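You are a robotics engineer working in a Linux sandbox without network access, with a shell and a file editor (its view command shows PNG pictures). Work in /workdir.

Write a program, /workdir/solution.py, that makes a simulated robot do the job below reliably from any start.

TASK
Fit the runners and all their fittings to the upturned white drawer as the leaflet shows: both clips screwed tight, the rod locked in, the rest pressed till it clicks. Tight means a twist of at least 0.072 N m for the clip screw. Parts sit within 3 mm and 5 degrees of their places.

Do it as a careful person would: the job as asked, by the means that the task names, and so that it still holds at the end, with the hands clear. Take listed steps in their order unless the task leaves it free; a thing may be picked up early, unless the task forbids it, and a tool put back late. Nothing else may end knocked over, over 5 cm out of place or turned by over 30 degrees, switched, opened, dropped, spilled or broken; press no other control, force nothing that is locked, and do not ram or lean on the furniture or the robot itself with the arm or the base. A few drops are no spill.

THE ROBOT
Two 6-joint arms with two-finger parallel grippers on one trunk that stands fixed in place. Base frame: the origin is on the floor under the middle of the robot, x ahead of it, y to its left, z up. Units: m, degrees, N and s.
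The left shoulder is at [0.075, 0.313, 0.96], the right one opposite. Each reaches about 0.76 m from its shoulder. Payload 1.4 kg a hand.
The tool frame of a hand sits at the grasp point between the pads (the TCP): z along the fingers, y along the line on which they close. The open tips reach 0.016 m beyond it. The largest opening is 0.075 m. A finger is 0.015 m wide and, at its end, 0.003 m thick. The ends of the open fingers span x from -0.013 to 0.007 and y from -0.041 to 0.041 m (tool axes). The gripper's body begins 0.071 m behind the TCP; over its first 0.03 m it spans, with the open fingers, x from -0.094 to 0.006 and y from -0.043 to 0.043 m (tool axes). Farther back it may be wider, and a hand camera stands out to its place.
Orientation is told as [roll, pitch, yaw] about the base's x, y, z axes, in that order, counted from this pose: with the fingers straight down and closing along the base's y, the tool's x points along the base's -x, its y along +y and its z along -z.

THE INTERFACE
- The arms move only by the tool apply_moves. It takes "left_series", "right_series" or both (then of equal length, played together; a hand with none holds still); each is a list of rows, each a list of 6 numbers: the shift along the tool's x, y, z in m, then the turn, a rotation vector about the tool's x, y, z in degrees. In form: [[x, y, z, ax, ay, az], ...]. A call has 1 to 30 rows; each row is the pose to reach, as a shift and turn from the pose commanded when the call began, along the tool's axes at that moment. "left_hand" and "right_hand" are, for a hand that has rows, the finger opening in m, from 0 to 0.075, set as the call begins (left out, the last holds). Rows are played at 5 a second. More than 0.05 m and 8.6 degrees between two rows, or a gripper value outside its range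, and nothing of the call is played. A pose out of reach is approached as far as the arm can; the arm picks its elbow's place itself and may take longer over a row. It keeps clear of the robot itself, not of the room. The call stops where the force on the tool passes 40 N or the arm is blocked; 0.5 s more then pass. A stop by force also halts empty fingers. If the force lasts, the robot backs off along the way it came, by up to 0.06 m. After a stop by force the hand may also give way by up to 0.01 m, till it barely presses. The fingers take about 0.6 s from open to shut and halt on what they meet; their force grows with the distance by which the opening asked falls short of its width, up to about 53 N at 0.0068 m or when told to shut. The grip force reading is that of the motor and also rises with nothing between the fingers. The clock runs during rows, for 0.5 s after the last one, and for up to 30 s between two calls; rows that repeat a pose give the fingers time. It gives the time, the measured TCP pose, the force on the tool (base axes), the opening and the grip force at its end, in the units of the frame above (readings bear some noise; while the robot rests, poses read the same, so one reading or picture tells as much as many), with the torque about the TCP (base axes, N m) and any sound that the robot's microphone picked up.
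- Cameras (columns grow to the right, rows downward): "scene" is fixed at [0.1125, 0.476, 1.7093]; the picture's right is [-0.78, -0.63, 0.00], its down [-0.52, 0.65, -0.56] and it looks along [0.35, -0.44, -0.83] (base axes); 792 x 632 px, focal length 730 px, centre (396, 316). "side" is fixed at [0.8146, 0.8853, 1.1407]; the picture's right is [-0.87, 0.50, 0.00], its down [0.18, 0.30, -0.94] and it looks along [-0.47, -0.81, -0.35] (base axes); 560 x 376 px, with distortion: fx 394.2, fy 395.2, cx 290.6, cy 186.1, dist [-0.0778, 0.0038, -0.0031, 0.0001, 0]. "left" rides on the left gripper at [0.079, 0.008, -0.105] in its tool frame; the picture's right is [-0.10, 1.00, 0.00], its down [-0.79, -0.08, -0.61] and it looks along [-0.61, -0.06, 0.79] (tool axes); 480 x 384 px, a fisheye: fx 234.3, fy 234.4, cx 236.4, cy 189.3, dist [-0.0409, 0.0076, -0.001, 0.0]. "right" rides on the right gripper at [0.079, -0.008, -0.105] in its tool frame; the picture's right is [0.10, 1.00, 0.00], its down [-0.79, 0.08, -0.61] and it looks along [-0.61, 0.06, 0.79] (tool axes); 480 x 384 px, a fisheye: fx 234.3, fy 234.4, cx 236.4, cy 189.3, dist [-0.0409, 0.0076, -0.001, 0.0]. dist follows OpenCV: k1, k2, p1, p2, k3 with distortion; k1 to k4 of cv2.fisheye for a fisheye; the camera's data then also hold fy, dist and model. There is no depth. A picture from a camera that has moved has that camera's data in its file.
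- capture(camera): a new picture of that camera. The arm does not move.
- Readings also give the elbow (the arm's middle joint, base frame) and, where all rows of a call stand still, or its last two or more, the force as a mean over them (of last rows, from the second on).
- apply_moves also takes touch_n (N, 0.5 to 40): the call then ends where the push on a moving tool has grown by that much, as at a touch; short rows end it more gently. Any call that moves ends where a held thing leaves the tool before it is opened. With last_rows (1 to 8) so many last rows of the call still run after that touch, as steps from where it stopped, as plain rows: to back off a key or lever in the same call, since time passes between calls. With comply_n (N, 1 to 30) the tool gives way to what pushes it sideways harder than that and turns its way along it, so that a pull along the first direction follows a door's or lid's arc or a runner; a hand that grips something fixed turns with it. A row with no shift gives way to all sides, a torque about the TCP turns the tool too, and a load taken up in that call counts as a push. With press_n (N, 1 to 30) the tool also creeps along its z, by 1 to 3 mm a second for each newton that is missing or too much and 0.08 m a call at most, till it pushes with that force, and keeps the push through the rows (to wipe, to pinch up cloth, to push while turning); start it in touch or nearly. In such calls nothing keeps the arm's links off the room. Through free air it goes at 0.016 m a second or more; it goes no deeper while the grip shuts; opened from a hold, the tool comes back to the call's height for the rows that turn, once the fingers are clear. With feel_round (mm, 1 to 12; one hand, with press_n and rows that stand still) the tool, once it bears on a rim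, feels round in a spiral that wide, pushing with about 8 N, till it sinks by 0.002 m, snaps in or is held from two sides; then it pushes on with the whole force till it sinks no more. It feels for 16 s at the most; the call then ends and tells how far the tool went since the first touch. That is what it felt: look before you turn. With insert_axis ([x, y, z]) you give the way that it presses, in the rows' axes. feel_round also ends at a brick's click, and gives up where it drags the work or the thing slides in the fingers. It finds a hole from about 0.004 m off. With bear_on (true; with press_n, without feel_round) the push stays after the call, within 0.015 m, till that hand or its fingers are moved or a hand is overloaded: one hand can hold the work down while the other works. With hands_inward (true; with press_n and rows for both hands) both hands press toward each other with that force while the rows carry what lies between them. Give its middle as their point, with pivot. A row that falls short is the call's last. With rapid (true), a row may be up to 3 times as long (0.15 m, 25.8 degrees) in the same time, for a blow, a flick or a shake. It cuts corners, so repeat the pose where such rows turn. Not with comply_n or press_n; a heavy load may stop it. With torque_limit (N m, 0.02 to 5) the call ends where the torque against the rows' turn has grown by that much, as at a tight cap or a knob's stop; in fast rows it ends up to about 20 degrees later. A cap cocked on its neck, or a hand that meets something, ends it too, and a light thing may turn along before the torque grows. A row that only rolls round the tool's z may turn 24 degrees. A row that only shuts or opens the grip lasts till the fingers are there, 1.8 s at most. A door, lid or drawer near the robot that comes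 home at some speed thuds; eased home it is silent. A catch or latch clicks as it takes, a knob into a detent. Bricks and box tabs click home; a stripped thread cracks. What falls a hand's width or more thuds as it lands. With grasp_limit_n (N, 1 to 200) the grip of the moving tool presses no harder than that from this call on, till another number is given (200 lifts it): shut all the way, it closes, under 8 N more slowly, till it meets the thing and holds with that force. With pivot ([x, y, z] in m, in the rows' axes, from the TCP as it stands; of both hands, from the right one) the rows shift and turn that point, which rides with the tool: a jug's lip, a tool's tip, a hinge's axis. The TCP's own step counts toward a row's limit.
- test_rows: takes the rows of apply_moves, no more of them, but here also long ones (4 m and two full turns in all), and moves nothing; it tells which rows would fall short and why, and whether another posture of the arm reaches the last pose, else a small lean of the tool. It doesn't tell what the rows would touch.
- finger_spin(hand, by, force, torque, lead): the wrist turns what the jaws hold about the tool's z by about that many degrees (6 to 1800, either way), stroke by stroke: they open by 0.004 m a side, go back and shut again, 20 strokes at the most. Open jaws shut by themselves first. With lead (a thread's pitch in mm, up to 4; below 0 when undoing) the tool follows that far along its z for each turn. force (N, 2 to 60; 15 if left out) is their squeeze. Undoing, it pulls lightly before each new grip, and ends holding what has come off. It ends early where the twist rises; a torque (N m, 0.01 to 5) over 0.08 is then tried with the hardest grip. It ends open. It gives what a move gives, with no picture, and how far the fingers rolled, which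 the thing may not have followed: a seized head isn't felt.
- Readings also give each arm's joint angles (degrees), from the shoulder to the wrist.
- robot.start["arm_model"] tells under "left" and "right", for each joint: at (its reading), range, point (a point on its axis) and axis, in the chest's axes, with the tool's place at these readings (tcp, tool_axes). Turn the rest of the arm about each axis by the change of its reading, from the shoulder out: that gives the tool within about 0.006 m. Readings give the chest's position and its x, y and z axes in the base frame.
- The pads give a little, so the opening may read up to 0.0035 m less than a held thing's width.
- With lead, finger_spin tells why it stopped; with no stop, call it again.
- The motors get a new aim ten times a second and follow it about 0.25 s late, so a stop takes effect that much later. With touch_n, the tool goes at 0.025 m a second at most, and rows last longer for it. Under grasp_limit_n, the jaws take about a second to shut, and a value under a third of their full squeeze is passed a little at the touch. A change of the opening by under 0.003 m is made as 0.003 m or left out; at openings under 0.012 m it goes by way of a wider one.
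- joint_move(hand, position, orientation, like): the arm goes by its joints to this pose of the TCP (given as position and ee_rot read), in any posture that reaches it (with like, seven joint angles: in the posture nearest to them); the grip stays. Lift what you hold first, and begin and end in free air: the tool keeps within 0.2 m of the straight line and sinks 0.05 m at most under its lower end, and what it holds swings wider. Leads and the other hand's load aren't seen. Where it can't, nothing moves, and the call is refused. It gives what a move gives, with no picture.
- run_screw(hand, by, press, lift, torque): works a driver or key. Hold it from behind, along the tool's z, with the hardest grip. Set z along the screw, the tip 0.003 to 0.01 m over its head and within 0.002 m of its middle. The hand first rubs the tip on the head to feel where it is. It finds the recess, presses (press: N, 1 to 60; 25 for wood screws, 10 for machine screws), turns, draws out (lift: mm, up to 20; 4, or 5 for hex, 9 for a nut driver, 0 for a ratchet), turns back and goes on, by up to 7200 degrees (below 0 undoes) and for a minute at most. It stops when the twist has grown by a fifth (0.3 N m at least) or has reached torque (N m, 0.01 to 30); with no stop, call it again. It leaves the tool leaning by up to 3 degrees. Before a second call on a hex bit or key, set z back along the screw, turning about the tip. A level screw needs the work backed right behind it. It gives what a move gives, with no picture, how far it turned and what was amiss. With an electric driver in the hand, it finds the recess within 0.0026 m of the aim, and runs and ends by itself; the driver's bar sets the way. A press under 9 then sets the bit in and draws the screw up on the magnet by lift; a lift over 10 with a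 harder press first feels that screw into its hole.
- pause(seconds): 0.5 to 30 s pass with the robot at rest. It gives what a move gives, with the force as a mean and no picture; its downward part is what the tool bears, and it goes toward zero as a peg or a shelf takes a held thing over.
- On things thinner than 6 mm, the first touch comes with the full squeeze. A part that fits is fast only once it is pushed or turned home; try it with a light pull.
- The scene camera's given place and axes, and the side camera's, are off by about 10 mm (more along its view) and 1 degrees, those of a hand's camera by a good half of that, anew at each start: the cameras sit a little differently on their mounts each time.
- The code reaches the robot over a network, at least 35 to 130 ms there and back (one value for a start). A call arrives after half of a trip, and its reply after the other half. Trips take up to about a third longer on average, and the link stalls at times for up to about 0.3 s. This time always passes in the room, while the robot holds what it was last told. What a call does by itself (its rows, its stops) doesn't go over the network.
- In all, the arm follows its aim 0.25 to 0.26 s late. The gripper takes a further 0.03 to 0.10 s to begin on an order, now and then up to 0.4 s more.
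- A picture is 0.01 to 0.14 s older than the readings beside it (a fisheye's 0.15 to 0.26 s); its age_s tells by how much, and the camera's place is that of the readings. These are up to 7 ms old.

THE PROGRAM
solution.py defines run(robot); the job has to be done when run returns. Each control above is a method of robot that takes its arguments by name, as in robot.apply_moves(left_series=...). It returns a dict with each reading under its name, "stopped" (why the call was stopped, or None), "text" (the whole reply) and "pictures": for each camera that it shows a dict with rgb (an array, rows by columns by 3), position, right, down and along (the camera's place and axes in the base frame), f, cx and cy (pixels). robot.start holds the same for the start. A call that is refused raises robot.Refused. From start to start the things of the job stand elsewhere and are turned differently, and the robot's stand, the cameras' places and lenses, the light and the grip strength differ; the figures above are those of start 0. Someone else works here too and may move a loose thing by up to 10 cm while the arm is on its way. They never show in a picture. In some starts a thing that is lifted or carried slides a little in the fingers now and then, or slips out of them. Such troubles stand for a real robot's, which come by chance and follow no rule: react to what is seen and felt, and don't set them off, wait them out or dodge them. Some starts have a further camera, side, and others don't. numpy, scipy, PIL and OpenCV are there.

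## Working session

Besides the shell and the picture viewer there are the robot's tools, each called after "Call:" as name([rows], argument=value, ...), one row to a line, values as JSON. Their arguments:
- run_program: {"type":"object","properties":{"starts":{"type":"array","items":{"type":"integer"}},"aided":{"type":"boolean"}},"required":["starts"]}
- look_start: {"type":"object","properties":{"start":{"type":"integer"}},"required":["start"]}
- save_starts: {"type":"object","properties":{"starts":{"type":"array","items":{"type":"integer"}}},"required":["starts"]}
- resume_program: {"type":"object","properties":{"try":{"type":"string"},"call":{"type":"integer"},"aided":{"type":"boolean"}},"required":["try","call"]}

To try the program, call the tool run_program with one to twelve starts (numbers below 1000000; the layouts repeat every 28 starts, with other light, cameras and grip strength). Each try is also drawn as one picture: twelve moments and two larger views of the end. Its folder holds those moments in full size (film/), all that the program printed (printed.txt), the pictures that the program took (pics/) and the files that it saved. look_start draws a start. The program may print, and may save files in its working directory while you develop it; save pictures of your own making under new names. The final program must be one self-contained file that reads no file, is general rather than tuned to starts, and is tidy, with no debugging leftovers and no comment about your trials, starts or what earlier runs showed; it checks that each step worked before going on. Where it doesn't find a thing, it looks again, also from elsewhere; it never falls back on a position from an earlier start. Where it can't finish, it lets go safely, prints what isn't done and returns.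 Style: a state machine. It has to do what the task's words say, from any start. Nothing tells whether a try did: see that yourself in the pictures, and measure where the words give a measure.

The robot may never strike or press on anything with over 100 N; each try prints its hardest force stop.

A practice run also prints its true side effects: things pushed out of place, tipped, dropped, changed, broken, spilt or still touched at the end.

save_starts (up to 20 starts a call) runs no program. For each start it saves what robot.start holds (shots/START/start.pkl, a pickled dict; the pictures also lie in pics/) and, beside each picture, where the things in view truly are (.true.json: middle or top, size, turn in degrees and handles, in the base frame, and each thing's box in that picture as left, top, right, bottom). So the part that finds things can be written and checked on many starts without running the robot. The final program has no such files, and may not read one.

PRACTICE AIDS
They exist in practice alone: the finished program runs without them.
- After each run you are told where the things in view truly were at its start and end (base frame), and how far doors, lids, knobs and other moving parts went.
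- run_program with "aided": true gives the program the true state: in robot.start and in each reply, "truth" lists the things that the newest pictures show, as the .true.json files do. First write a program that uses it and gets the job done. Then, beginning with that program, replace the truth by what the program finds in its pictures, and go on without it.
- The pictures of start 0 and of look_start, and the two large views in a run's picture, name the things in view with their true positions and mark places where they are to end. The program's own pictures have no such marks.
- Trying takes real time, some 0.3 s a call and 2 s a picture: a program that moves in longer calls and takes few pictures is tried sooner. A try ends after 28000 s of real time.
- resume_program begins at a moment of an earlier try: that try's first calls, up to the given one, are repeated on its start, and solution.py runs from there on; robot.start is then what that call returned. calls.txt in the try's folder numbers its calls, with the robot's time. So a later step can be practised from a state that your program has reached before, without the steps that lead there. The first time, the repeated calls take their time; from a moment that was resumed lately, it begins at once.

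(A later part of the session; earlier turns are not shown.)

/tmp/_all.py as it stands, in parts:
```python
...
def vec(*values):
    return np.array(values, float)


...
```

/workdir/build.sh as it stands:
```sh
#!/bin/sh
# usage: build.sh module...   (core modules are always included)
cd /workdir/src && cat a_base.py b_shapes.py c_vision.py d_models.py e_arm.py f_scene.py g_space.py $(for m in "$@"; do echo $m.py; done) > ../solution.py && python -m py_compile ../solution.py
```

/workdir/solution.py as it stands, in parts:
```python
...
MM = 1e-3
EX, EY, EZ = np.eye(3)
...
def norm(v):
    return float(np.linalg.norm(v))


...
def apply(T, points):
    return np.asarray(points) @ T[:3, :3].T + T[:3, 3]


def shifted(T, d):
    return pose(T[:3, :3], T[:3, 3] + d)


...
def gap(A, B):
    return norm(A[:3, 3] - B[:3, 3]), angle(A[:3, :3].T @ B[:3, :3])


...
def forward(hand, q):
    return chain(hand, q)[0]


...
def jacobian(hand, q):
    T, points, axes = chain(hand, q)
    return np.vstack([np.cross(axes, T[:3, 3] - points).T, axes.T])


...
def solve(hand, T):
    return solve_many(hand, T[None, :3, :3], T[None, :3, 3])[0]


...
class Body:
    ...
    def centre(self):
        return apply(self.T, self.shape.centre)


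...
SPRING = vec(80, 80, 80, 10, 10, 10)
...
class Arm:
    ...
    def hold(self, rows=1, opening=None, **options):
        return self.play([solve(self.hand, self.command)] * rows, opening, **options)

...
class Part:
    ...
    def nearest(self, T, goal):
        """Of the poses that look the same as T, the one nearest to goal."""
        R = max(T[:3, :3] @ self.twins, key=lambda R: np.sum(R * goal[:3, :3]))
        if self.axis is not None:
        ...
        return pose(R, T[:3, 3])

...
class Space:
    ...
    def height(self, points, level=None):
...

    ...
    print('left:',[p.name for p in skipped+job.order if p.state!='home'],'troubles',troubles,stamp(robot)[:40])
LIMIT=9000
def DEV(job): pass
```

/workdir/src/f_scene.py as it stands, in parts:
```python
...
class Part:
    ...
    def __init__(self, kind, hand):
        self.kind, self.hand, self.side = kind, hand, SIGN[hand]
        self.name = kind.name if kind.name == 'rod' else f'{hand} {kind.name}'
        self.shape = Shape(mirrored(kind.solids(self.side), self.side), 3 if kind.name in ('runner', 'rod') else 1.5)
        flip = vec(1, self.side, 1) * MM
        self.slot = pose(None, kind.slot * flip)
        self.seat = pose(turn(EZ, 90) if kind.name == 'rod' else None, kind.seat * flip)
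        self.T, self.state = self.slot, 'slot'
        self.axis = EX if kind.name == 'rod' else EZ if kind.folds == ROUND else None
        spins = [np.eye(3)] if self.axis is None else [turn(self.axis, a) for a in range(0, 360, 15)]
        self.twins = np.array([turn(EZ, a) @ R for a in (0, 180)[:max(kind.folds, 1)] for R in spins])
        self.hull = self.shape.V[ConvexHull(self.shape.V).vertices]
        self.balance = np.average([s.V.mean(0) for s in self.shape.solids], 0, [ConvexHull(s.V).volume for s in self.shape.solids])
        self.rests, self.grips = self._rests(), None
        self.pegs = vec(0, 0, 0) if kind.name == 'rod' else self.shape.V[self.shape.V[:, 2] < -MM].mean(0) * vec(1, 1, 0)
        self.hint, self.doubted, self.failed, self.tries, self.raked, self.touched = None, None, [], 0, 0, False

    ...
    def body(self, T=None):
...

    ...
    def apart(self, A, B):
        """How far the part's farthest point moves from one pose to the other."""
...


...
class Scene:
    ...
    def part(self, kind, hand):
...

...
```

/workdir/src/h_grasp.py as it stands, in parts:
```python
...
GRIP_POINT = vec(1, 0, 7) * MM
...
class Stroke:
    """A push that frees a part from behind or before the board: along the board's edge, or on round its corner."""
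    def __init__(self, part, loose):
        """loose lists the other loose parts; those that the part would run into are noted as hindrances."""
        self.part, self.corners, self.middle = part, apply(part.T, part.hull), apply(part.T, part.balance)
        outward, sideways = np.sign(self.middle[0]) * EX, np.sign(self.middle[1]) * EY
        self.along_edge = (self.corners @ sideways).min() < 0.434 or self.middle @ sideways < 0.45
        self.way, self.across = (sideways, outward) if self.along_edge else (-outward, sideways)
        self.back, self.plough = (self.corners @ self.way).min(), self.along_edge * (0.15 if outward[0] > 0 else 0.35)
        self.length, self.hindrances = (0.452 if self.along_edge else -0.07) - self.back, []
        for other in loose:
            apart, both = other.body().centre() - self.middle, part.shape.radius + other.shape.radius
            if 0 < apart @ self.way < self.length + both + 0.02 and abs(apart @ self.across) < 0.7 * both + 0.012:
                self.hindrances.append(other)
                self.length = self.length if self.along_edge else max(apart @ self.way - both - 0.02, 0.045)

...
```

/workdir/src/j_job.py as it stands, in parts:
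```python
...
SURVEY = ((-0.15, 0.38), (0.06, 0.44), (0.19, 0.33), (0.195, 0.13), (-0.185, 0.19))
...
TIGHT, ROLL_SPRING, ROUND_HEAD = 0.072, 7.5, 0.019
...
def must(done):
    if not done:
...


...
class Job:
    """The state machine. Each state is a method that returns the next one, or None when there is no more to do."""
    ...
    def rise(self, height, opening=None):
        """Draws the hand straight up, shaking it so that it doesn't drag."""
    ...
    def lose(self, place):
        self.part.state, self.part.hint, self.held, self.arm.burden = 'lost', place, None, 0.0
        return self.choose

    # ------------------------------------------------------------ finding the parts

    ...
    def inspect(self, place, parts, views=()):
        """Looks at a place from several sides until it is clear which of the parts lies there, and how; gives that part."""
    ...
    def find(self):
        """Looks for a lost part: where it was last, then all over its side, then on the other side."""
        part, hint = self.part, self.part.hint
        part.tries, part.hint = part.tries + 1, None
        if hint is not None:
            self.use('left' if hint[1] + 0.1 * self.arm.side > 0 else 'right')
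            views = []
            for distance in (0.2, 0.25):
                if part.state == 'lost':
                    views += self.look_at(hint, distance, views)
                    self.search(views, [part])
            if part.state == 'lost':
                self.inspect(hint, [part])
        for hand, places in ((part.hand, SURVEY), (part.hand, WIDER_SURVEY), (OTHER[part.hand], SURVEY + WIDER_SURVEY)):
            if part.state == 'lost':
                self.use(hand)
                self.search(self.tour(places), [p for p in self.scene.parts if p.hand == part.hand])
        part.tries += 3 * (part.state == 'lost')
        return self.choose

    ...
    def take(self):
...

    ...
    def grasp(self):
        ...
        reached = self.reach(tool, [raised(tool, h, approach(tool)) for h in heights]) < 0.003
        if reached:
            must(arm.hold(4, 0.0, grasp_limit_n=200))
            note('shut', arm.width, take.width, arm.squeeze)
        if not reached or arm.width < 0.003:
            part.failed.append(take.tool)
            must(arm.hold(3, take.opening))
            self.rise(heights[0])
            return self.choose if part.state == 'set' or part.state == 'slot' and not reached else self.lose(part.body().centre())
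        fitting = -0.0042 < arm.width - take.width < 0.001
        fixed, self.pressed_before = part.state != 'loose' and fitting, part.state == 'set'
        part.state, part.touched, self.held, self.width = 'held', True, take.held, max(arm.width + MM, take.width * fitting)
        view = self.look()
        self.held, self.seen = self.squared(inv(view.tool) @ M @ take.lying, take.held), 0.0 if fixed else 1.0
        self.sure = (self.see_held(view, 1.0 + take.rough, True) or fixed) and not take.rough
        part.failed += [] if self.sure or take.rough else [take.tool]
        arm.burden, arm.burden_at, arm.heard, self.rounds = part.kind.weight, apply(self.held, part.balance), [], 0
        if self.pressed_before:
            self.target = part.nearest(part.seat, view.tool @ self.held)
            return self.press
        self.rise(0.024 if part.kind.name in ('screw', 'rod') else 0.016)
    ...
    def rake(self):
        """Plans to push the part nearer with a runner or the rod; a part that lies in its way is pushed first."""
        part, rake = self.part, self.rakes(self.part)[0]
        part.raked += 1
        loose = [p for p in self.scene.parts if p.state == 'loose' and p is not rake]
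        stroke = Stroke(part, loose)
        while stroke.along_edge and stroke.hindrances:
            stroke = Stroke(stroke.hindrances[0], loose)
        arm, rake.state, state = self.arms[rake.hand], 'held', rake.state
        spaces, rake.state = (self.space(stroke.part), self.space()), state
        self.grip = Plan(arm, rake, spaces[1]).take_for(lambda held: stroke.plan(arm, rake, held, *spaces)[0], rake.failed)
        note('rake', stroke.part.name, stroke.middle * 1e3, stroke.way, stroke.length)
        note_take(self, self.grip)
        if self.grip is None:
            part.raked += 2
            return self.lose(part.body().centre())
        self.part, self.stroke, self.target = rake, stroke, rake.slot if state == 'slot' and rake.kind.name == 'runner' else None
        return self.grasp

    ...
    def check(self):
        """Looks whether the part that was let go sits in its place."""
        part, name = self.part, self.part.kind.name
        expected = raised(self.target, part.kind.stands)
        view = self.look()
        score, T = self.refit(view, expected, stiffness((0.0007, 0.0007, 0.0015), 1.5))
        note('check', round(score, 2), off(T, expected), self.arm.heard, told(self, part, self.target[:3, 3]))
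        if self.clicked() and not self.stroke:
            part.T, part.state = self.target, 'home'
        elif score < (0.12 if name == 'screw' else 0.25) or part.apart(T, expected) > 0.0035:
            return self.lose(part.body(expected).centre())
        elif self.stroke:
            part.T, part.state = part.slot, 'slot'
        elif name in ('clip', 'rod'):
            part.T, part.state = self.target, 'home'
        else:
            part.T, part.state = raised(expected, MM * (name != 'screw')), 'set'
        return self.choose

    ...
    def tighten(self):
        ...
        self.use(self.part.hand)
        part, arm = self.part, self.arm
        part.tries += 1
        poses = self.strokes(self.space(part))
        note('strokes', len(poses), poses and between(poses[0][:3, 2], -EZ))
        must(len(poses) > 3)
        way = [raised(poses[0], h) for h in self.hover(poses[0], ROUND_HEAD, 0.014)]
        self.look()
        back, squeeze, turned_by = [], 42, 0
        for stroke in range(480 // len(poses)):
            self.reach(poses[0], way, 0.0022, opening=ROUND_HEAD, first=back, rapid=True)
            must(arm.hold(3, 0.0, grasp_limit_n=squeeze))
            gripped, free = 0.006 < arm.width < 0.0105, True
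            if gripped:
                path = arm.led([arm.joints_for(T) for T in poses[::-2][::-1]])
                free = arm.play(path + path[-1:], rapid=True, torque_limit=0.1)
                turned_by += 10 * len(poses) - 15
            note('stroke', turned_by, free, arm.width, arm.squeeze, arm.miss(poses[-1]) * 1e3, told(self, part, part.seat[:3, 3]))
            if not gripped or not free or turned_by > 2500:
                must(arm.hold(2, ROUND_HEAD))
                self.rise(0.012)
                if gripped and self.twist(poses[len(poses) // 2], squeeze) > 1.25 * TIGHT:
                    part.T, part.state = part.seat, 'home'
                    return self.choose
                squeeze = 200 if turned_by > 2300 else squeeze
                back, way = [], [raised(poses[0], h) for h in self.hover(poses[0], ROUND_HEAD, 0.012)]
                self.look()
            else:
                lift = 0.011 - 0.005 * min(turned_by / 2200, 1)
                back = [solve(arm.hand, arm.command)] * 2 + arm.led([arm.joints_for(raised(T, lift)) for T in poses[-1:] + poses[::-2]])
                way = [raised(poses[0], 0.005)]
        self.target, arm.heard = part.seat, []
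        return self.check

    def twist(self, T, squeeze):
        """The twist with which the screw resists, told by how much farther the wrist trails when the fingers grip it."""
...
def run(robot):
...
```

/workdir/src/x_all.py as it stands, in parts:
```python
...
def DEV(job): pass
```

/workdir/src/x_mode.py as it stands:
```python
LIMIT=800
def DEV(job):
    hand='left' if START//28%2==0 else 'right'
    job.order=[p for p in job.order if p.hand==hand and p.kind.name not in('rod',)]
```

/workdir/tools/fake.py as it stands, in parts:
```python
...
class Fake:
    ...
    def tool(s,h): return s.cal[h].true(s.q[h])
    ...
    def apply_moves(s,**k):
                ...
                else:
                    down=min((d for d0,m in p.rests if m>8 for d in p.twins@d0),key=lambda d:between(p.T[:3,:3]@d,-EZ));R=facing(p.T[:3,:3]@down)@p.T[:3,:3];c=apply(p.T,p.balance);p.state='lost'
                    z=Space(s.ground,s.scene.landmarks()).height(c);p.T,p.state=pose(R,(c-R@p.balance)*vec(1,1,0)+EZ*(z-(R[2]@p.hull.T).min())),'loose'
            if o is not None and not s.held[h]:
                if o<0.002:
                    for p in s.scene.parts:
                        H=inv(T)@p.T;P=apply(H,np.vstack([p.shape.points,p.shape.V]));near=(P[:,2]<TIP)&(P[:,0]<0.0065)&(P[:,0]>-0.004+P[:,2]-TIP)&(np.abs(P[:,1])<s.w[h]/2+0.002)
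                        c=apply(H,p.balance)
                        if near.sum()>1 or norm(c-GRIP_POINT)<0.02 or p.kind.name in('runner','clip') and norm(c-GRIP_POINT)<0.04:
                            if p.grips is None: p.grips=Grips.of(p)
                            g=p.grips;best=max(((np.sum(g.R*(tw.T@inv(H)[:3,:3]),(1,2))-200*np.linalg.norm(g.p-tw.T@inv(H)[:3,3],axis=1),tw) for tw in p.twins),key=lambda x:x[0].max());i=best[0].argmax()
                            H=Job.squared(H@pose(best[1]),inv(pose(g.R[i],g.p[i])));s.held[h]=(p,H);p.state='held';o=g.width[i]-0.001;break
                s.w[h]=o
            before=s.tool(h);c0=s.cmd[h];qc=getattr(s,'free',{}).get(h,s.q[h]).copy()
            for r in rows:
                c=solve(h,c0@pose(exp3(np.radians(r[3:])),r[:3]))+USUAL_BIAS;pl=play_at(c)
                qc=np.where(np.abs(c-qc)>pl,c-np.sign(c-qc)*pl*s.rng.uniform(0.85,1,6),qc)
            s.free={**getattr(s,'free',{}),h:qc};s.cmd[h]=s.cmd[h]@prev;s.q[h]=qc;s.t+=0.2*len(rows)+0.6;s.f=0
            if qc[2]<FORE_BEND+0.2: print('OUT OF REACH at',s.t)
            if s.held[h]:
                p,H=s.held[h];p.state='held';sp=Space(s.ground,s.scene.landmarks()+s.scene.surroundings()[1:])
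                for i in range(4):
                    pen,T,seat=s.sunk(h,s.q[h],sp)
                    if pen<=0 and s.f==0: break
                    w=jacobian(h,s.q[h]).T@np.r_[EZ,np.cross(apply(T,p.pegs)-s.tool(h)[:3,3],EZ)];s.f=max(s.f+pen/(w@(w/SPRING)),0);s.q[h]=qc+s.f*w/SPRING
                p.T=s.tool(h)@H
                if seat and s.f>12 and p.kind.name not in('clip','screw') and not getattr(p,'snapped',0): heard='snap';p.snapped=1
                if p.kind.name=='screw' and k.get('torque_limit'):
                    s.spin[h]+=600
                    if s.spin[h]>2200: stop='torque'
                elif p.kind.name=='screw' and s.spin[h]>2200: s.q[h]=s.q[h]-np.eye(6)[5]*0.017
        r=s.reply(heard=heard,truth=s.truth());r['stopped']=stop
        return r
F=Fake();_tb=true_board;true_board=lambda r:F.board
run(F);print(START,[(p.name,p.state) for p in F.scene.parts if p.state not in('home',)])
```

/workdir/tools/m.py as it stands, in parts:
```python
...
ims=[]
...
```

```bash
cd /workdir && awk '$1>128 && $1<350' fake/f_start0/log.txt | grep -v " go \|view \|cover" | cut -c1-150 | head -50
```

```text
  134 hover 0.89 True [-0.0 0.0 -0.0 -0.0 0.0 0.1] tilt 0/0 ERR[-0.0 0.0 -0.0]
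  140 reach 0 [-0.6 -0.1 -0.3] [0.3 1.1 2.1 0.0 0.0 0.9]
  141 shut 0.051 0.052 0
  141 held 0.87 0.87 171 [-0.1 0.0 0.1 -0.1 -0.2 -0.1] tilt 0/0 ERR[0.1 0.0 -0.1]
  146 leave (True lean0f cz-0.0 [-88.0 72.0 85.0] tilt 0)
  149 held 0.87 0.87 170 [-0.0 0.0 0.0 -0.0 -0.1 -0.0] tilt 0/0 ERR[0.1 -0.1 -0.0]
  154 held 0.85 0.85 149 [0.0 -0.0 0.0 -0.0 -0.1 -0.0] tilt 0/0 ERR[-0.0 -0.1 -0.0]
  163 dab [0.0 0.0 0.0] [0.5 -0.1 0.0 -0.3 -0.1 -0.0] TRUE([-87.4 72.0 88.0] 0 1)
  166 push 10 [2.0 -2.9 6.7 -1.0 -0.7 -0.0] [0.0 0.0 12.2] () TRUE([-85.9 69.3 94.6] 0 1)
  168 held 0.83 0.83 128 [-0.0 -0.0 -0.0 0.0 0.1 -0.1] tilt 1/1 ERR[0.1 -0.1 -0.1]
  174 check 0.87 [-0.1 -0.1 0.2 0.1 -0.2 0.2] () TRUE([-88.0 72.0 88.0] 0 0)
  174 == right clip slot 0 #71 [-115.0 -285.0 21.0] tilt 0
  174 take R -0.1/0.2 w52 o66 lean0f cz0.0 tip [-3.2 0.0 2.1] c [0.0 1.0 0.0] 
  189 hover 0.89 True [-0.0 -0.0 0.0 0.0 -0.0 -0.1] tilt 0/0 ERR[-0.0 -0.0 0.0]
  195 reach 0 [-0.3 -0.0 -0.2] [0.3 1.1 2.0 0.0 -0.1 0.7]
  196 shut 0.051 0.052 0
  196 held 0.87 0.87 168 [0.0 -0.1 -0.0 -0.0 0.1 -0.1] tilt 0/0 ERR[-0.0 -0.1 0.1]
  201 leave (True lean0f cz-0.0 [-88.0 -72.0 85.0] tilt 0)
  204 held 0.87 0.87 168 [-0.0 -0.0 -0.0 -0.0 0.1 -0.0] tilt 0/0 ERR[-0.1 -0.1 0.1]
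  209 held 0.88 0.88 168 [-0.0 -0.0 -0.0 -0.0 0.2 -0.1] tilt 0/0 ERR[0.0 -0.1 0.1]
  218 dab [0.0 0.0 0.0] [0.5 0.6 0.2 0.1 -0.2 -0.0] TRUE([-87.2 -71.5 88.0] 0 1)
  221 push 10 [0.5 0.5 0.3 -0.0 -0.4 -0.0] [0.0 0.0 9.5] () TRUE([-87.2 -71.6 88.0] 0 1)
  223 held 0.83 0.83 121 [0.0 -0.0 0.0 -0.0 -0.2 0.1] tilt 0/0 ERR[-0.0 -0.1 0.1]
  229 check 0.88 [0.1 -0.0 -0.0 -0.1 -0.0 -0.0] () TRUE([-88.0 -72.0 88.0] 0 0)
  229 == right screw slot 0 #95 [-135.0 -345.0 19.0] tilt 0
  229 take R 1.7/1.8 w9 o23 lean10c cz0.0 tip [1.7 0.0 -0.7] c [0.0 1.0 0.0] 
  235 hover 0.79 True [-0.0 -0.0 0.0 -0.0 0.0 -0.0] tilt 0/0 ERR[-0.0 -0.0 0.0]
  240 reach 0 [-0.2 -0.2 -0.8] [0.2 1.4 1.8 0.0 0.0 0.7]
  242 shut 0.007844 0.008844 0
  242 held 0.61 0.61 28 [-0.0 0.0 0.0 -0.1 0.2 0.0] tilt 0/0 ERR[0.0 0.0 -0.0]
  246 leave (True lean10c cz-0.0 [-100.0 -72.0 97.0] tilt 0)
  250 held 0.8 0.8 40 [-0.0 -0.1 0.0 0.1 -0.3 -0.0] tilt 0/0 ERR[0.0 -0.1 0.0]
  259 dab [0.0 0.0 0.0] [-2.9 -2.8 5.4 -0.4 0.1 -0.1] TRUE([-102.7 -75.1 95.4] 0 0)
  261 held 0.77 0.77 39 [-0.1 -0.0 -0.0 0.1 -0.9 -0.0] tilt 1/0 ERR[0.2 -0.1 0.1]
  271 dab [0.0 0.0 0.0] [1.4 2.0 18.5 0.9 -1.0 -0.0] TRUE([-98.6 -70.0 108.3] 0 1)
  271 held 0.78 0.78 38 [0.0 0.0 0.0 -0.0 -0.2 0.0] tilt 2/1 ERR[0.2 -0.1 0.0]
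  279 dab [-0.5 -0.7 0.0] [-2.9 -3.1 5.1 -0.4 0.1 -0.1] TRUE([-103.3 -75.2 95.3] 0 1)
  281 held 0.76 0.76 38 [-0.0 -0.0 -0.0 0.1 -0.4 -0.0] tilt 0/1 ERR[0.4 -0.0 -0.1]
  291 dab [-0.5 -0.7 0.0] [-2.4 -2.6 5.1 -0.4 0.1 -0.1] TRUE([-102.8 -74.8 95.3] 0 2)
  295 held 0.8 0.8 38 [0.1 0.0 0.0 -0.0 0.3 0.0] tilt 2/1 ERR[0.3 0.1 -0.2]
  300 leave (True lean9c cz0.0 [-100.0 -72.0 97.0] tilt 0)
  301 held 0.78 0.78 39 [0.0 -0.0 0.0 -0.0 0.4 0.0] tilt 0/1 ERR[0.3 -0.1 -0.2]
  310 dab [0.0 0.0 0.0] [-2.0 -2.5 5.1 -0.3 0.1 -0.1] TRUE([-102.3 -74.4 95.3] 0 1)
  314 held 0.81 0.81 41 [-0.0 -0.0 -0.0 -0.0 0.1 0.0] tilt 2/2 ERR[0.3 -0.1 -0.2]
  319 leave (False lean56f cz0.8 [-92.3 -301.4 30.6] tilt 58)
  324 held 0.74 0.74 39 [-0.1 -0.0 -0.0 0.2 -0.1 -0.0] tilt 58/59 ERR[0.2 -0.3 -0.3]
  336 laid [-87.3 -298.0 25.2] TRUE([-87.1 -297.5 21.5] 0 82)
  346 sighting ((right screw 0.8)) 0.37 tilt 82/82 ERR[-0.1 0.1 -0.0]
  346 == right screw loose 1 #141 [-87.2 -297.5 21.5] tilt 82
  346 take R 3.2/4.3 w9 o23 lean52c cz-0.0 tip [2.5 0.0 -0.9] c [0.0 1.0 0.0] 
```

```bash
cd /workdir && python - <<'E'
s=open('/workdir/tools/fake.py').read()
old=s[s.index("                for i in range(4):\n                    pen"):s.index("                p.T=s.tool(h)@H\n")]
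new="""                T=s.tool(h)@H;N=p.nearest(p.seat,T);seat=False;home=None
                for hm in(p.seat,p.slot):
                    N=p.nearest(hm,T);d=apply(T,p.pegs)-apply(N,p.pegs)
                    if norm(d[:2])<(0.03 if getattr(p,'inside',0) else 0.0035) and gap(N,T)[1]<15 and d[2]<p.kind.depth: home=hm;break
                p.inside=home is not None
                if p.inside:
                    seat=home is p.seat;goal=apply(N,p.pegs)+EZ*p.kind.stands*(seat and s.spin[h]==0);F=np.zeros(3);k3=3 if apply(T,p.pegs)[2]<goal[2] else 2
                    for i in range(4):
                        T=s.tool(h)@H;J=jacobian(h,s.q[h]);J=(J[:3]+np.cross(J[3:].T,apply(T,p.pegs)-s.tool(h)[:3,3]).T)[:k3]
                        F[:k3]+=np.linalg.solve(J/SPRING@J.T,(goal-apply(T,p.pegs))[:k3]);s.q[h]=qc+J.T@F[:k3]/SPRING
                    s.f=F[2]
                else:
                    for i in range(4):
                        P=apply(s.tool(h)@H,p.hull);pen=(sp.height(P)-P[:,2]).max()
                        if pen>0: s.q[h]=solve(h,shifted(forward(h,s.q[h]),pen*EZ))
"""
s=s.replace(old,new)
open('/workdir/tools/fake.py','w').write(s)
E
export OMP_NUM_THREADS=1; sed -i 's/LIMIT=9000/LIMIT=3500/' solution.py; (timeout 500 python tools/fake.py 0 > /tmp/f0.txt 2>&1 & timeout 500 python tools/fake.py 22 > /tmp/f22.txt 2>&1; wait); cat /tmp/f0.txt /tmp/f22.txt | cut -c1-300;  for s in 0 22; do grep "==\|TROUB\|rake\|swe\|Error" fake/f_start$s/log.txt | cut -c1-110 | awk 'NR<45' ; done
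```

```text
left: ['right screw', 'left screw', 'left lever', 'left wheel', 'right lever', 'right wheel', 'right runner', 'left runner', 'left damper', 'left buffer', 'right damper', 'right buffer', 'right bearing', 'left bearing', 'rod', 'right lock', 'left lock'] troubles 0 sim 3542 calls 1555 real 311 cpu 30
22 [('left clip', 'loose'), ('right clip', 'loose'), ('left wheel', 'loose'), ('right wheel', 'loose'), ('left lever', 'slot'), ('right lever', 'slot'), ('left runner', 'slot'), ('right runner', 'slot'), ('left damper', 'slot'), ('right damper', 'slot'), ('left buffer', 'loose'), ('right buffer', 'l
  128 == left clip slot 0 #50 [-115.0 285.0 21.0] tilt 0
  174 == right clip slot 0 #71 [-115.0 -285.0 21.0] tilt 0
  229 == right screw slot 0 #95 [-135.0 -345.0 19.0] tilt 0
  269 == right screw set 1 #111 [-100.0 -72.0 95.0] tilt 0
  732 == right screw lost 2 #345 [-100.0 -72.0 95.0] tilt 0
  934 == right screw lost 6 #430 [-100.0 -72.0 95.0] tilt 0
 1104 == right screw lost 10 #504 [-100.0 -72.0 95.0] tilt 0
 1275 == right screw lost 14 #578 [-100.0 -72.0 95.0] tilt 0
 1445 == right screw lost 18 #652 [-100.0 -72.0 95.0] tilt 0
 1615 == left screw slot 0 #726 [-135.0 345.0 19.0] tilt 0
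 1655 == left screw set 1 #742 [-100.0 72.0 95.0] tilt 0
 2100 == left screw lost 2 #967 [-100.0 72.0 95.0] tilt 0
 2401 == left screw lost 6 #1092 [-100.0 72.0 95.0] tilt 0
 2621 == left screw lost 10 #1186 [-100.0 72.0 95.0] tilt 0
 2842 == left screw lost 14 #1280 [-100.0 72.0 95.0] tilt 0
 3063 == left screw lost 18 #1374 [-100.0 72.0 95.0] tilt 0
 3282 == left lever loose 0 #1468 [197.0 185.0 7.0] tilt 90
  136 == left clip slot 0 #54 [-115.0 285.0 21.0] tilt 0
  183 == right clip slot 0 #75 [-115.0 -285.0 21.0] tilt 0
  238 == right screw slot 0 #99 [-135.0 -345.0 19.0] tilt 0
  281 == right screw set 1 #115 [-100.0 -72.0 95.0] tilt 0
  725 == right screw lost 2 #340 [-100.0 -72.0 95.0] tilt 0
  934 == right screw lost 6 #427 [-100.0 -72.0 95.0] tilt 0
 1129 == right screw lost 10 #511 [-100.0 -72.0 95.0] tilt 0
 1324 == right screw lost 14 #595 [-100.0 -72.0 95.0] tilt 0
 1519 == right screw lost 18 #679 [-100.0 -72.0 95.0] tilt 0
 1713 == left screw slot 0 #763 [-135.0 345.0 19.0] tilt 0
 1755 == left screw set 1 #779 [-100.0 72.0 95.0] tilt 0
 2252 == left screw lost 2 #1031 [-100.0 72.0 95.0] tilt 0
 2617 == left screw lost 6 #1178 [-100.0 72.0 95.0] tilt 0
 2911 == left screw lost 10 #1300 [-100.0 72.0 95.0] tilt 0
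 3220 == left screw lost 14 #1426 [-100.0 72.0 95.0] tilt 0
```

```bash
cd /workdir && python - <<'E'
s=open('src/j_job.py').read()
old=s[s.index("            if part.state == 'lost':\n                self.inspect(hint, [part])"):s.index("        for hand, places in ((part.hand, SURVEY)")]
new="""            if part.state == 'lost':
                self.inspect(hint, [part])
        if part.state == 'lost' and part.presumed is not None:
            part.T, part.state, part.presumed = part.presumed, 'set', None
"""
s=s.replace(old,new)
s=s.replace('''        """Looks for a lost part: where it was last, then all over its side, then on the other side."""''',
'''        """Looks for a lost part: where it was last, then all over its side, then on the other side.
        One that was let go in its seat and lies nowhere near is first felt for there."""''')
s=s.replace("""            return self.choose if part.state == 'set' or part.state == 'slot' and not reached else self.lose(part.body().centre())
""","""            return self.choose if part.state != 'loose' and not reached else self.lose(part.body().centre())
""")
s=s.replace("""        part.state, part.touched, self.held, self.width = 'held', True, take.held, max(arm.width + MM, take.width * fitting)
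""","""        part.state, part.touched, part.presumed = 'held', True, None
        self.held, self.width = take.held, max(arm.width + MM, take.width * fitting)
""")
s=s.replace("""        elif score < (0.12 if name == 'screw' else 0.25) or part.apart(T, expected) > 0.0035:
            return self.lose(part.body(expected).centre())
""","""        elif score < (0.12 if name == 'screw' else 0.25) or part.apart(T, expected) > 0.0035:
            part.presumed = None if self.stroke else expected
            return self.lose(part.body(expected).centre())
""")
s=s.replace("""        back, squeeze, turned_by = [], 42, 0
""","""        back, squeeze, turned_by, misses = [], 42, 0, 0
""")
s=s.replace("""            if not gripped or not free or turned_by > 2500:
                must(arm.hold(2, ROUND_HEAD))
                self.rise(0.012)
""","""            misses = 0 if gripped else misses + 1
            if not gripped or not free or turned_by > 2500:
                must(arm.hold(2, ROUND_HEAD))
                self.rise(0.012)
                if misses > 2:
                    return self.lose(part.seat[:3, 3])
""")
s=s.replace("""        self.target, arm.heard = part.seat, []
        return self.check

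    def twist""","""        return self.choose

    def twist""")
open('src/j_job.py','w').write(s)
s=open('src/f_scene.py').read()
s=s.replace("self.hint, self.doubted, self.failed, self.tries, self.raked, self.touched = None, None, [], 0, 0, False","self.hint = self.doubted = self.presumed = None\n        self.failed, self.tries, self.raked, self.touched = [], 0, 0, False")
open('src/f_scene.py','w').write(s)
s=open('tools/fake.py').read()
s=s.replace("F=Fake();","_tw=Job.twist\nJob.twist=lambda j,T,sq:(_tw(j,T,sq),1)[1]\nF=Fake();")
s=s.replace("s.spin[h]+=600","s.spin[h]+=1200")
open('tools/fake.py','w').write(s)
E
export OMP_NUM_THREADS=1; sh build.sh i_find h_grasp j_job x_dev x_run x_all;sed -i 's/LIMIT=9000/LIMIT=3500/' solution.py; (timeout 570 python tools/fake.py 0 > /tmp/f0.txt 2>&1 & timeout 570 python tools/fake.py 22 > /tmp/f22.txt 2>&1; wait); cat /tmp/f0.txt /tmp/f22.txt | cut -c1-300;  for s in 0 22; do grep "==\|TROUB\|rake\|swe\|Error" fake/f_start$s/log.txt | cut -c1-110 | awk 'NR<45' ; done
```

```text
left: ['right screw', 'left screw', 'left wheel', 'right lever', 'right wheel', 'right runner', 'left runner', 'left damper', 'left buffer', 'right damper', 'right buffer', 'right bearing', 'left bearing', 'rod', 'right lock', 'left lock'] troubles 0 sim 3602 calls 1495 real 353 cpu 349 app
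22 [('left clip', 'loose'), ('right clip', 'loose'), ('left wheel', 'loose'), ('right wheel', 'loose'), ('right lever', 'slot'), ('left runner', 'slot'), ('right runner', 'slot'), ('left damper', 'slot'), ('right damper', 'slot'), ('left buffer', 'loose'), ('right buffer', 'loose'), ('left bearing',
  128 == left clip slot 0 #50 [-115.0 285.0 21.0] tilt 0
  174 == right clip slot 0 #71 [-115.0 -285.0 21.0] tilt 0
  229 == right screw slot 0 #95 [-135.0 -345.0 19.0] tilt 0
  269 == right screw set 1 #111 [-100.0 -72.0 95.0] tilt 0
  321 == right screw lost 2 #135 [-100.0 -72.0 95.0] tilt 0
  513 == right screw lost 6 #220 [-100.0 -72.0 95.0] tilt 0
  696 == right screw lost 10 #298 [-100.0 -72.0 95.0] tilt 0
  877 == right screw lost 14 #376 [-100.0 -72.0 95.0] tilt 0
 1058 == right screw lost 18 #454 [-100.0 -72.0 95.0] tilt 0
 1240 == left screw slot 0 #532 [-135.0 345.0 19.0] tilt 0
 1282 == left screw set 1 #548 [-100.0 72.0 95.0] tilt 0
 1334 == left screw lost 2 #572 [-100.0 72.0 95.0] tilt 0
 1633 == left screw lost 6 #695 [-100.0 72.0 95.0] tilt 0
 1851 == left screw lost 10 #789 [-100.0 72.0 95.0] tilt 0
 2078 == left screw lost 14 #885 [-100.0 72.0 95.0] tilt 0
 2301 == left screw lost 18 #979 [-100.0 72.0 95.0] tilt 0
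 2519 == left lever loose 0 #1073 [197.0 185.0 7.0] tilt 90
  136 == left clip slot 0 #54 [-115.0 285.0 21.0] tilt 0
  183 == right clip slot 0 #75 [-115.0 -285.0 21.0] tilt 0
  238 == right screw slot 0 #99 [-135.0 -345.0 19.0] tilt 0
  281 == right screw set 1 #115 [-100.0 -72.0 95.0] tilt 0
  333 == right screw lost 2 #139 [-100.0 -72.0 95.0] tilt 0
  583 == right screw lost 6 #246 [-100.0 -72.0 95.0] tilt 0
  778 == right screw lost 10 #330 [-100.0 -72.0 95.0] tilt 0
  972 == right screw lost 14 #414 [-100.0 -72.0 95.0] tilt 0
 1169 == right screw lost 18 #498 [-100.0 -72.0 95.0] tilt 0
 1364 == left screw slot 0 #582 [-135.0 345.0 19.0] tilt 0
 1406 == left screw set 1 #598 [-100.0 72.0 95.0] tilt 0
 1457 == left screw lost 2 #622 [-100.0 72.0 95.0] tilt 0
 1792 == left screw lost 6 #763 [-100.0 72.0 95.0] tilt 0
 2074 == left screw lost 10 #879 [-100.0 72.0 95.0] tilt 0
 2329 == left screw lost 14 #987 [-100.0 72.0 95.0] tilt 0
 2400 == left screw loose 15 #1016 [-106.4 58.5 88.5] tilt 82
 2400 == left screw lost 16 #1016 [-106.4 58.5 88.5] tilt 82
 2763 == left screw lost 20 #1165 [-106.4 58.5 88.5] tilt 82
 3019 == left lever slot 0 #1273 [-31.0 285.0 23.3] tilt 0
 3380 == left lever loose 1 #1412 [-94.1 294.7 30.3] tilt 0
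 3420 == left wheel loose 0 #1428 [35.0 445.0 10.9] tilt 90
 3464 == left wheel loose 1 #1444 [-0.2 307.6 26.2] tilt 41
```

```bash
cd /workdir && python - <<'E'
s=open('tools/fake.py').read()
s=s.replace("run(F);","""def DEV(job):
    for sc in(job.scene,F.scene):
        for p in sc.parts:
            if p.kind.name in('clip','screw') and p.state=='slot': p.T,p.state=p.seat,'home'
_sv=Job.survey
def sv(j):
    r=_sv(j);DEV(j);return r
Job.survey=sv
Job.in_slot=(lambda f:lambda j,p,v:vec(1,1) if p.kind.name in('clip','screw') else f(j,p,v))(Job.in_slot)
run(F);""")
open('tools/fake.py','w').write(s)
E
export OMP_NUM_THREADS=1; (timeout 570 python tools/fake.py 0 > /tmp/f0.txt 2>&1 & timeout 570 python tools/fake.py 22 > /tmp/f22.txt 2>&1; wait); cat /tmp/f0.txt /tmp/f22.txt | cut -c1-300;  for s in 0 22; do grep "==\|TROUB\|rake\|swe\|Error" fake/f_start$s/log.txt | cut -c1-110 | awk 'NR<45' ; done
```

```text
  128 == left lever loose 0 #50 [197.0 185.0 7.0] tilt 90
  138 == left lever slot 0 #54 [-31.0 285.0 23.3] tilt 0
  177 == left wheel loose 0 #72 [35.1 445.0 10.8] tilt 90
  220 == left wheel loose 1 #88 [-0.1 307.2 26.2] tilt 41
  329 == left wheel loose 2 #129 [-91.5 300.0 26.3] tilt 41
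  431 == left wheel loose 3 #169 [-92.3 300.0 26.2] tilt 41
  535 == left wheel loose 4 #209 [-92.0 300.0 26.3] tilt 41
  638 == left wheel loose 5 #249 [-92.1 300.2 26.3] tilt 41
  743 == left wheel loose 6 #289 [-92.0 300.1 26.5] tilt 41
  849 == left wheel loose 7 #329 [-91.9 300.2 26.4] tilt 41
  952 == left wheel loose 8 #369 [-92.2 300.1 26.3] tilt 41
 1057 == left wheel loose 9 #409 [-91.6 300.0 26.3] tilt 41
 1097 == right lever slot 0 #425 [-31.0 -285.0 23.3] tilt 0
 1210 == right lever loose 1 #472 [-95.0 -299.1 30.2] tilt 1
 1317 == right lever loose 2 #516 [-95.2 -299.3 30.2] tilt 0
 1421 == right lever loose 3 #558 [-94.6 -299.6 30.3] tilt 1
 1528 == right lever loose 4 #602 [-94.2 -299.5 30.3] tilt 1
 1635 == right lever loose 5 #646 [-94.8 -299.5 30.2] tilt 1
 1738 == right lever loose 6 #688 [-94.2 -299.4 30.2] tilt 1
 1841 == right lever loose 7 #730 [-94.5 -299.5 30.3] tilt 0
 1941 == right lever loose 8 #770 [-94.9 -299.0 30.3] tilt 0
 2044 == right lever loose 9 #812 [-95.1 -299.3 30.3] tilt 1
 2143 == right lever loose 10 #852 [-94.7 -299.3 30.3] tilt 0
 2250 == right lever loose 11 #896 [-94.3 -299.6 30.2] tilt 1
 2353 == right lever loose 12 #938 [-94.3 -299.5 30.2] tilt 0
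 2452 == right lever loose 13 #978 [-94.2 -299.8 30.2] tilt 1
 2555 == right lever loose 14 #1020 [-94.8 -299.5 30.2] tilt 1
 2658 == right lever loose 15 #1062 [-94.2 -299.7 30.3] tilt 1
 2761 == right lever loose 16 #1104 [-94.5 -299.7 30.2] tilt 1
 2860 == right lever loose 17 #1144 [-95.0 -299.4 30.3] tilt 1
 2963 == right lever loose 18 #1186 [-94.6 -299.7 30.2] tilt 1
 3062 == right lever loose 19 #1226 [-94.4 -299.5 30.2] tilt 1
 3169 == right lever loose 20 #1270 [-94.5 -299.3 30.2] tilt 0
 3206 == right wheel loose 0 #1286 [-189.0 -267.0 8.2] tilt 41
```

```bash
cd /workdir && awk '$1>=128' fake/f_start0/log.txt | grep -v " go \|view \|cover" | cut -c1-150 | head -30; tail -n 3 fake/f_start0/log.txt; awk '$1>=1097 && $1<1220' fake/f_start22/log.txt | grep -v " go \|view \|cover" | cut -c1-150 | head -24
```

```text
  128 == left lever loose 0 #50 [197.0 185.0 7.0] tilt 90
  118 spot [200.8 90.9 7.0] -0.9 left bearing
  118 go 1 0
  128 == left lever loose 0 #50 [197.0 185.0 7.0] tilt 90
 1097 check 0.87 [0.0 -0.1 -0.0 -0.0 -0.2 -0.1] (snap) TRUE([-76.0 84.0 98.4] 0 0)
 1097 == right lever slot 0 #425 [-31.0 -285.0 23.3] tilt 0
 1097 take R -0.1/0.1 w14 o28 lean10c cz0.0 tip [8.3 0.0 3.1] c [0.0 1.0 0.0] 
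 1112 hover 0.89 True [-0.0 0.0 -0.0 -0.1 0.0 0.1] tilt 0/0 ERR[-0.0 0.0 -0.0]
 1119 reach 0 [0.3 0.2 -0.1] [0.3 1.0 2.1 -0.2 -0.0 0.9]
 1120 shut 0.013 0.014 0
 1120 held 0.85 0.85 84 [-0.1 -0.0 0.0 -0.0 -0.2 0.2] tilt 0/0 ERR[0.0 0.0 -0.1]
 1124 leave (True lean10c cz-0.0 [-75.0 -58.0 97.0] tilt 0)
 1127 held 0.77 0.77 85 [-0.0 -0.0 -0.0 -0.0 -0.0 0.0] tilt 0/0 ERR[0.1 -0.1 -0.1]
 1136 dab [0.0 0.0 0.0] [0.0 0.2 -0.0 -0.0 -0.3 -0.2] TRUE([-75.0 -58.0 102.3] 0 0)
 1139 push 17 [-29.1 -22.0 11.4 -5.2 6.1 0.1] [0.0 0.0 0.0] () TRUE([-103.3 -79.6 113.6] 0 8)
 1142 push 22 [-39.1 -29.5 19.4 -7.0 8.2 0.2] [0.0 0.0 0.0] () TRUE([-113.2 -86.9 121.5] 0 11)
 1145 push 27 [-49.2 -36.8 21.7 -8.6 10.3 0.4] [0.0 0.0 0.0] () TRUE([-123.1 -94.1 123.8] 0 14)
 1148 push 31 [-56.8 -42.7 21.9 -9.8 11.8 0.4] [0.0 0.0 0.0] () TRUE([-130.5 -99.8 123.9] 0 16)
 1150 held 0.89 0.89 86 [-0.0 -0.0 0.0 0.0 -0.1 -0.0] tilt 2/3 ERR[0.0 -0.1 -0.0]
 1155 leave (True lean10c cz-0.0 [-75.0 -58.0 97.0] tilt 0)
 1156 held 0.84 0.84 87 [0.0 -0.0 0.0 -0.0 -0.0 -0.1] tilt 0/0 ERR[0.1 -0.1 -0.1]
 1163 dab [0.0 0.0 0.0] [-3.2 -2.3 7.2 -0.7 1.1 -0.0] TRUE([-78.0 -60.3 109.5] 0 2)
 1169 dab [0.7 0.7 0.0] [0.0 0.1 -0.1 -0.0 -0.3 -0.2] TRUE([-75.1 -58.0 102.3] 0 0)
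 1172 push 17 [-29.5 -22.2 11.3 -5.2 6.1 0.1] [0.0 0.0 0.0] () TRUE([-103.8 -79.8 113.6] 0 8)
 1175 push 22 [-39.1 -29.6 19.3 -7.0 8.3 0.2] [0.0 0.0 0.0] () TRUE([-113.3 -86.9 121.5] 0 11)
 1178 push 27 [-49.0 -37.0 21.6 -8.6 10.3 0.2] [0.0 0.0 0.0] () TRUE([-123.0 -94.2 123.8] 0 14)
 1181 push 31 [-56.6 -42.5 21.8 -9.8 11.8 0.4] [0.0 0.0 0.0] () TRUE([-130.5 -99.6 123.9] 0 16)
 1184 held 0.9 0.9 87 [0.0 0.0 -0.0 0.0 0.0 0.1] tilt 2/3 ERR[0.0 -0.1 -0.0]
```

```bash
cd /workdir && python - <<'E'
s=open('src/h_grasp.py').read()
s=s.replace("apart, both = other.body().centre() - self.middle, part.shape.radius + other.shape.radius","apart, both = apply(other.T, other.balance) - self.middle, part.shape.radius + other.shape.radius")
s=s.replace("if 0 < apart @ self.way < self.length","if MM < apart @ self.way < self.length")
open('src/h_grasp.py','w').write(s)
s=open('src/j_job.py').read()
s=s.replace("""        while stroke.along_edge and stroke.hindrances:
            stroke = Stroke(stroke.hindrances[0], loose)
""","""        for _ in loose:
            if stroke.along_edge and stroke.hindrances:
                stroke = Stroke(stroke.hindrances[0], loose)
""")
open('src/j_job.py','w').write(s)
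s=open('tools/fake.py').read()
s=s.replace("(0.03 if getattr(p,'inside',0) else 0.0035) and gap(N,T)[1]<15 and d[2]<p.kind.depth","(0.1 if getattr(p,'inside',0) else 0.0035) and gap(N,T)[1]<25 and d[2]<p.kind.depth")
s=s.replace("                p.inside=home is not None\n","                p.inside=home is not None\n")
s=s.replace("for hm in(p.seat,p.slot):","for hm in sorted((p.seat,p.slot),key=lambda m:norm((m-p.T)[:3,3]))[:1]:")
s=s.replace("if near.sum()>1 or norm(c-GRIP_POINT)<0.02 or p.kind.name in('runner','clip') and norm(c-GRIP_POINT)<0.04:","if p.state!='home' and (near.sum()>1 or norm(c-GRIP_POINT)<0.02 or p.kind.name in('runner','clip') and norm(c-GRIP_POINT)<0.04):")
open('tools/fake.py','w').write(s)
E
export OMP_NUM_THREADS=1; sh build.sh i_find h_grasp j_job x_dev x_run x_all;sed -i 's/LIMIT=9000/LIMIT=2500/' solution.py;(timeout 570 python tools/fake.py 0 > /tmp/f0.txt 2>&1 & timeout 570 python tools/fake.py 22 > /tmp/f22.txt 2>&1; wait); cat /tmp/f0.txt /tmp/f22.txt | cut -c1-300;  for s in 0 22; do grep "==\|TROUB\|rake\|swe\|Error" fake/f_start$s/log.txt | cut -c1-110 | awk 'NR<45' ; done
```

```text
left: ['right runner', 'left runner', 'left damper', 'left buffer', 'right damper', 'right buffer', 'right bearing', 'left bearing', 'rod', 'right lock', 'left lock'] troubles 0 sim 2546 calls 904 real 294 cpu 293 appl
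0 [('left runner', 'loose'), ('right runner', 'loose'), ('left damper', 'slot'), ('right damper', 'slot'), ('left buffer', 'loose'), ('right buffer', 'loose'), ('left bearing', 'loose'), ('right bearing', 'slot'), ('rod', 'slot'), ('left lock', 'slot'), ('right lock', 'loose')]
left: ['right wheel', 'left buffer', 'right damper', 'right buffer', 'right bearing', 'left bearing', 'rod', 'right lock', 'left lock'] troubles 0 sim 2517 calls 922 real 431 cpu 429 appl
22 [('right wheel', 'loose'), ('right damper', 'slot'), ('left buffer', 'loose'), ('right buffer', 'loose'), ('left bearing', 'loose'), ('right bearing', 'loose'), ('rod', 'slot'), ('left lock', 'slot'), ('right lock', 'slot')]
  128 == left lever loose 0 #50 [197.0 185.0 7.0] tilt 90
  128 rake left buffer [187.3 342.7 7.7] [0.0 1.0 0.0] 0.1153
  146 sweep 0.8 19 lean70c cz0.0
  174 swept [8.7 1.1 16.7] [0.0 0.0 0.0] 
  204 == left lever loose 0 #78 [197.0 185.0 7.0] tilt 90
  260 == left lever lost 1 #98 [-111.2 232.2 52.8] tilt 90
  434 == left lever loose 2 #164 [-110.6 229.9 24.9] tilt 90
  481 == left lever loose 3 #180 [-57.7 35.9 105.9] tilt 90
  674 == left lever loose 4 #267 [-94.4 298.5 30.3] tilt 1
  712 == left wheel slot 0 #283 [-80.0 345.0 19.4] tilt 0
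  751 == right lever slot 0 #299 [-31.0 -285.0 23.3] tilt 0
  799 == right wheel slot 0 #320 [-80.0 -345.0 19.4] tilt 0
  839 == right buffer loose 0 #336 [193.0 -337.9 7.8] tilt 90
  839 rake right buffer [189.1 -334.5 7.8] [-0.0 -1.0 -0.0] 0.1257
  857 sweep 0.7 19 lean80c cz0.0
  885 swept [4.2 -7.1 11.0] [0.0 0.0 0.0] 
  915 == right runner lost 0 #362 [0.0 -212.1 33.7] tilt 0
  930 == right buffer lost 0 #368 [193.0 -337.9 7.8] tilt 90
  948 == right buffer loose 1 #374 [192.9 -338.0 7.9] tilt 90
  948 rake right buffer [189.1 -334.5 7.9] [-0.0 -1.0 -0.0] 0.1256
  967 sweep 3.1 19 lean70f cz-0.6
  997 swept [1.8 -6.7 4.9] [0.0 0.0 0.0] 
 1037 == right buffer lost 1 #404 [192.9 -338.0 7.9] tilt 90
 1053 == right buffer loose 2 #410 [193.0 -337.9 7.8] tilt 90
 1053 rake right buffer [189.1 -334.5 7.8] [-0.0 -1.0 -0.0] 0.1257
 1074 sweep 0.6 19 lean80c cz-0.2
 1102 swept [5.4 -6.8 13.3] [0.0 0.0 0.0] 
 1132 == right buffer lost 2 #436 [193.0 -337.9 7.8] tilt 90
 1148 == right buffer loose 3 #442 [192.9 -337.9 7.9] tilt 90
 1148 rake right buffer [189.0 -334.5 8.0] [-0.0 -1.0 -0.0] 0.1256
 1167 sweep 0.6 19 lean70c cz-0.0
 1195 swept [6.1 -7.2 10.5] [0.0 0.0 0.0] 
 1226 == right buffer lost 3 #467 [192.9 -337.9 7.9] tilt 90
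 1243 == right buffer loose 4 #473 [192.9 -337.9 7.9] tilt 90
 1243 rake right buffer [189.1 -334.4 7.8] [-0.0 -1.0 -0.0] 0.1257
 1262 sweep 0.6 19 lean80c cz-0.2
 1290 swept [5.1 -7.1 12.6] [0.0 0.0 0.0] 
 1320 == right buffer lost 4 #498 [192.9 -337.9 7.9] tilt 90
 1337 == right buffer loose 5 #504 [192.9 -338.0 8.0] tilt 90
 1337 rake right buffer [189.1 -334.5 7.9] [-0.0 -1.0 -0.0] 0.1256
 1355 sweep 0.6 19 lean80c cz-0.2
 1383 swept [5.2 -6.9 13.2] [0.0 0.0 0.0] 
 1414 == right buffer lost 5 #529 [192.9 -338.0 8.0] tilt 90
 1431 == right buffer loose 6 #535 [192.9 -338.0 7.9] tilt 90
  138 == left lever slot 0 #54 [-31.0 285.0 23.3] tilt 0
  177 == left wheel loose 0 #72 [35.1 445.0 10.8] tilt 90
  220 == left wheel loose 1 #88 [-0.1 307.2 26.2] tilt 41
  263 == right lever slot 0 #105 [-31.0 -285.0 23.3] tilt 0
  311 == right wheel loose 0 #126 [-189.0 -267.0 8.2] tilt 41
  311 rake right buffer [-185.5 -312.0 8.0] [-0.0 -1.0 -0.0] 0.1558
  329 sweep 8.5 23 lean50f cz-0.6
  366 swept [-0.9 -3.8 0.1] [0.0 0.0 0.0] 
  397 == right wheel loose 0 #157 [-189.0 -267.0 8.2] tilt 41
  397 == right wheel lost 1 #157 [-189.0 -267.0 8.2] tilt 41
  412 == right wheel loose 2 #163 [-188.9 -267.1 8.1] tilt 41
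  412 == right wheel lost 3 #163 [-188.9 -267.1 8.1] tilt 41
  426 == right wheel loose 4 #169 [-188.9 -267.0 8.4] tilt 41
  426 == right wheel lost 5 #169 [-188.9 -267.0 8.4] tilt 41
  444 == right wheel loose 6 #175 [-189.0 -267.0 8.1] tilt 41
  444 == right wheel lost 7 #175 [-189.0 -267.0 8.1] tilt 41
  458 == right wheel loose 8 #181 [-189.0 -267.1 8.2] tilt 42
  458 == right wheel lost 9 #181 [-189.0 -267.1 8.2] tilt 42
  473 == right wheel loose 10 #187 [-189.0 -267.0 8.3] tilt 41
  473 == right wheel lost 11 #187 [-189.0 -267.0 8.3] tilt 41
  490 == right wheel loose 12 #193 [-189.0 -267.0 8.3] tilt 41
  490 == right wheel lost 13 #193 [-189.0 -267.0 8.3] tilt 41
  504 == right wheel loose 14 #199 [-188.8 -267.1 8.1] tilt 41
  504 == right wheel lost 15 #199 [-188.8 -267.1 8.1] tilt 41
  519 == right wheel loose 16 #205 [-188.9 -267.0 8.3] tilt 41
  519 == right wheel lost 17 #205 [-188.9 -267.0 8.3] tilt 41
  537 == right wheel loose 18 #211 [-189.0 -267.0 8.2] tilt 41
  537 == right wheel lost 19 #211 [-189.0 -267.0 8.2] tilt 41
  550 == right wheel loose 20 #217 [-188.8 -267.1 8.1] tilt 41
  550 == right runner lost 0 #217 [-0.2 -212.1 33.7] tilt 0
  564 == right buffer lost 0 #223 [-187.0 -307.1 7.9] tilt 90
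  586 == right buffer loose 1 #229 [-187.0 -307.0 7.7] tilt 90
  586 rake right buffer [-185.5 -311.9 7.7] [-0.0 -1.0 -0.0] 0.1559
  606 sweep 1.2 23 lean50f cz-0.0
  639 swept [-0.6 -4.4 -0.8] [0.0 0.0 0.0] 
  668 == right buffer lost 1 #257 [-187.0 -307.0 7.7] tilt 90
  687 == right buffer loose 2 #263 [-187.0 -307.0 7.9] tilt 90
  687 rake right buffer [-185.5 -312.0 7.9] [-0.0 -1.0 -0.0] 0.1558
  716 == right runner lost 1 #275 [-25.0 -224.7 31.0] tilt 90
  730 == right buffer loose 2 #281 [-187.0 -307.0 7.9] tilt 90
  730 rake right buffer [-185.5 -312.0 7.9] [-0.0 -1.0 -0.0] 0.1558
  762 sweep 2 23 lean60c cz-0.2
  787 swept [4.1 -4.2 1.0] [0.0 0.0 0.0] 
  817 == right buffer lost 2 #312 [-187.0 -307.0 7.9] tilt 90
```

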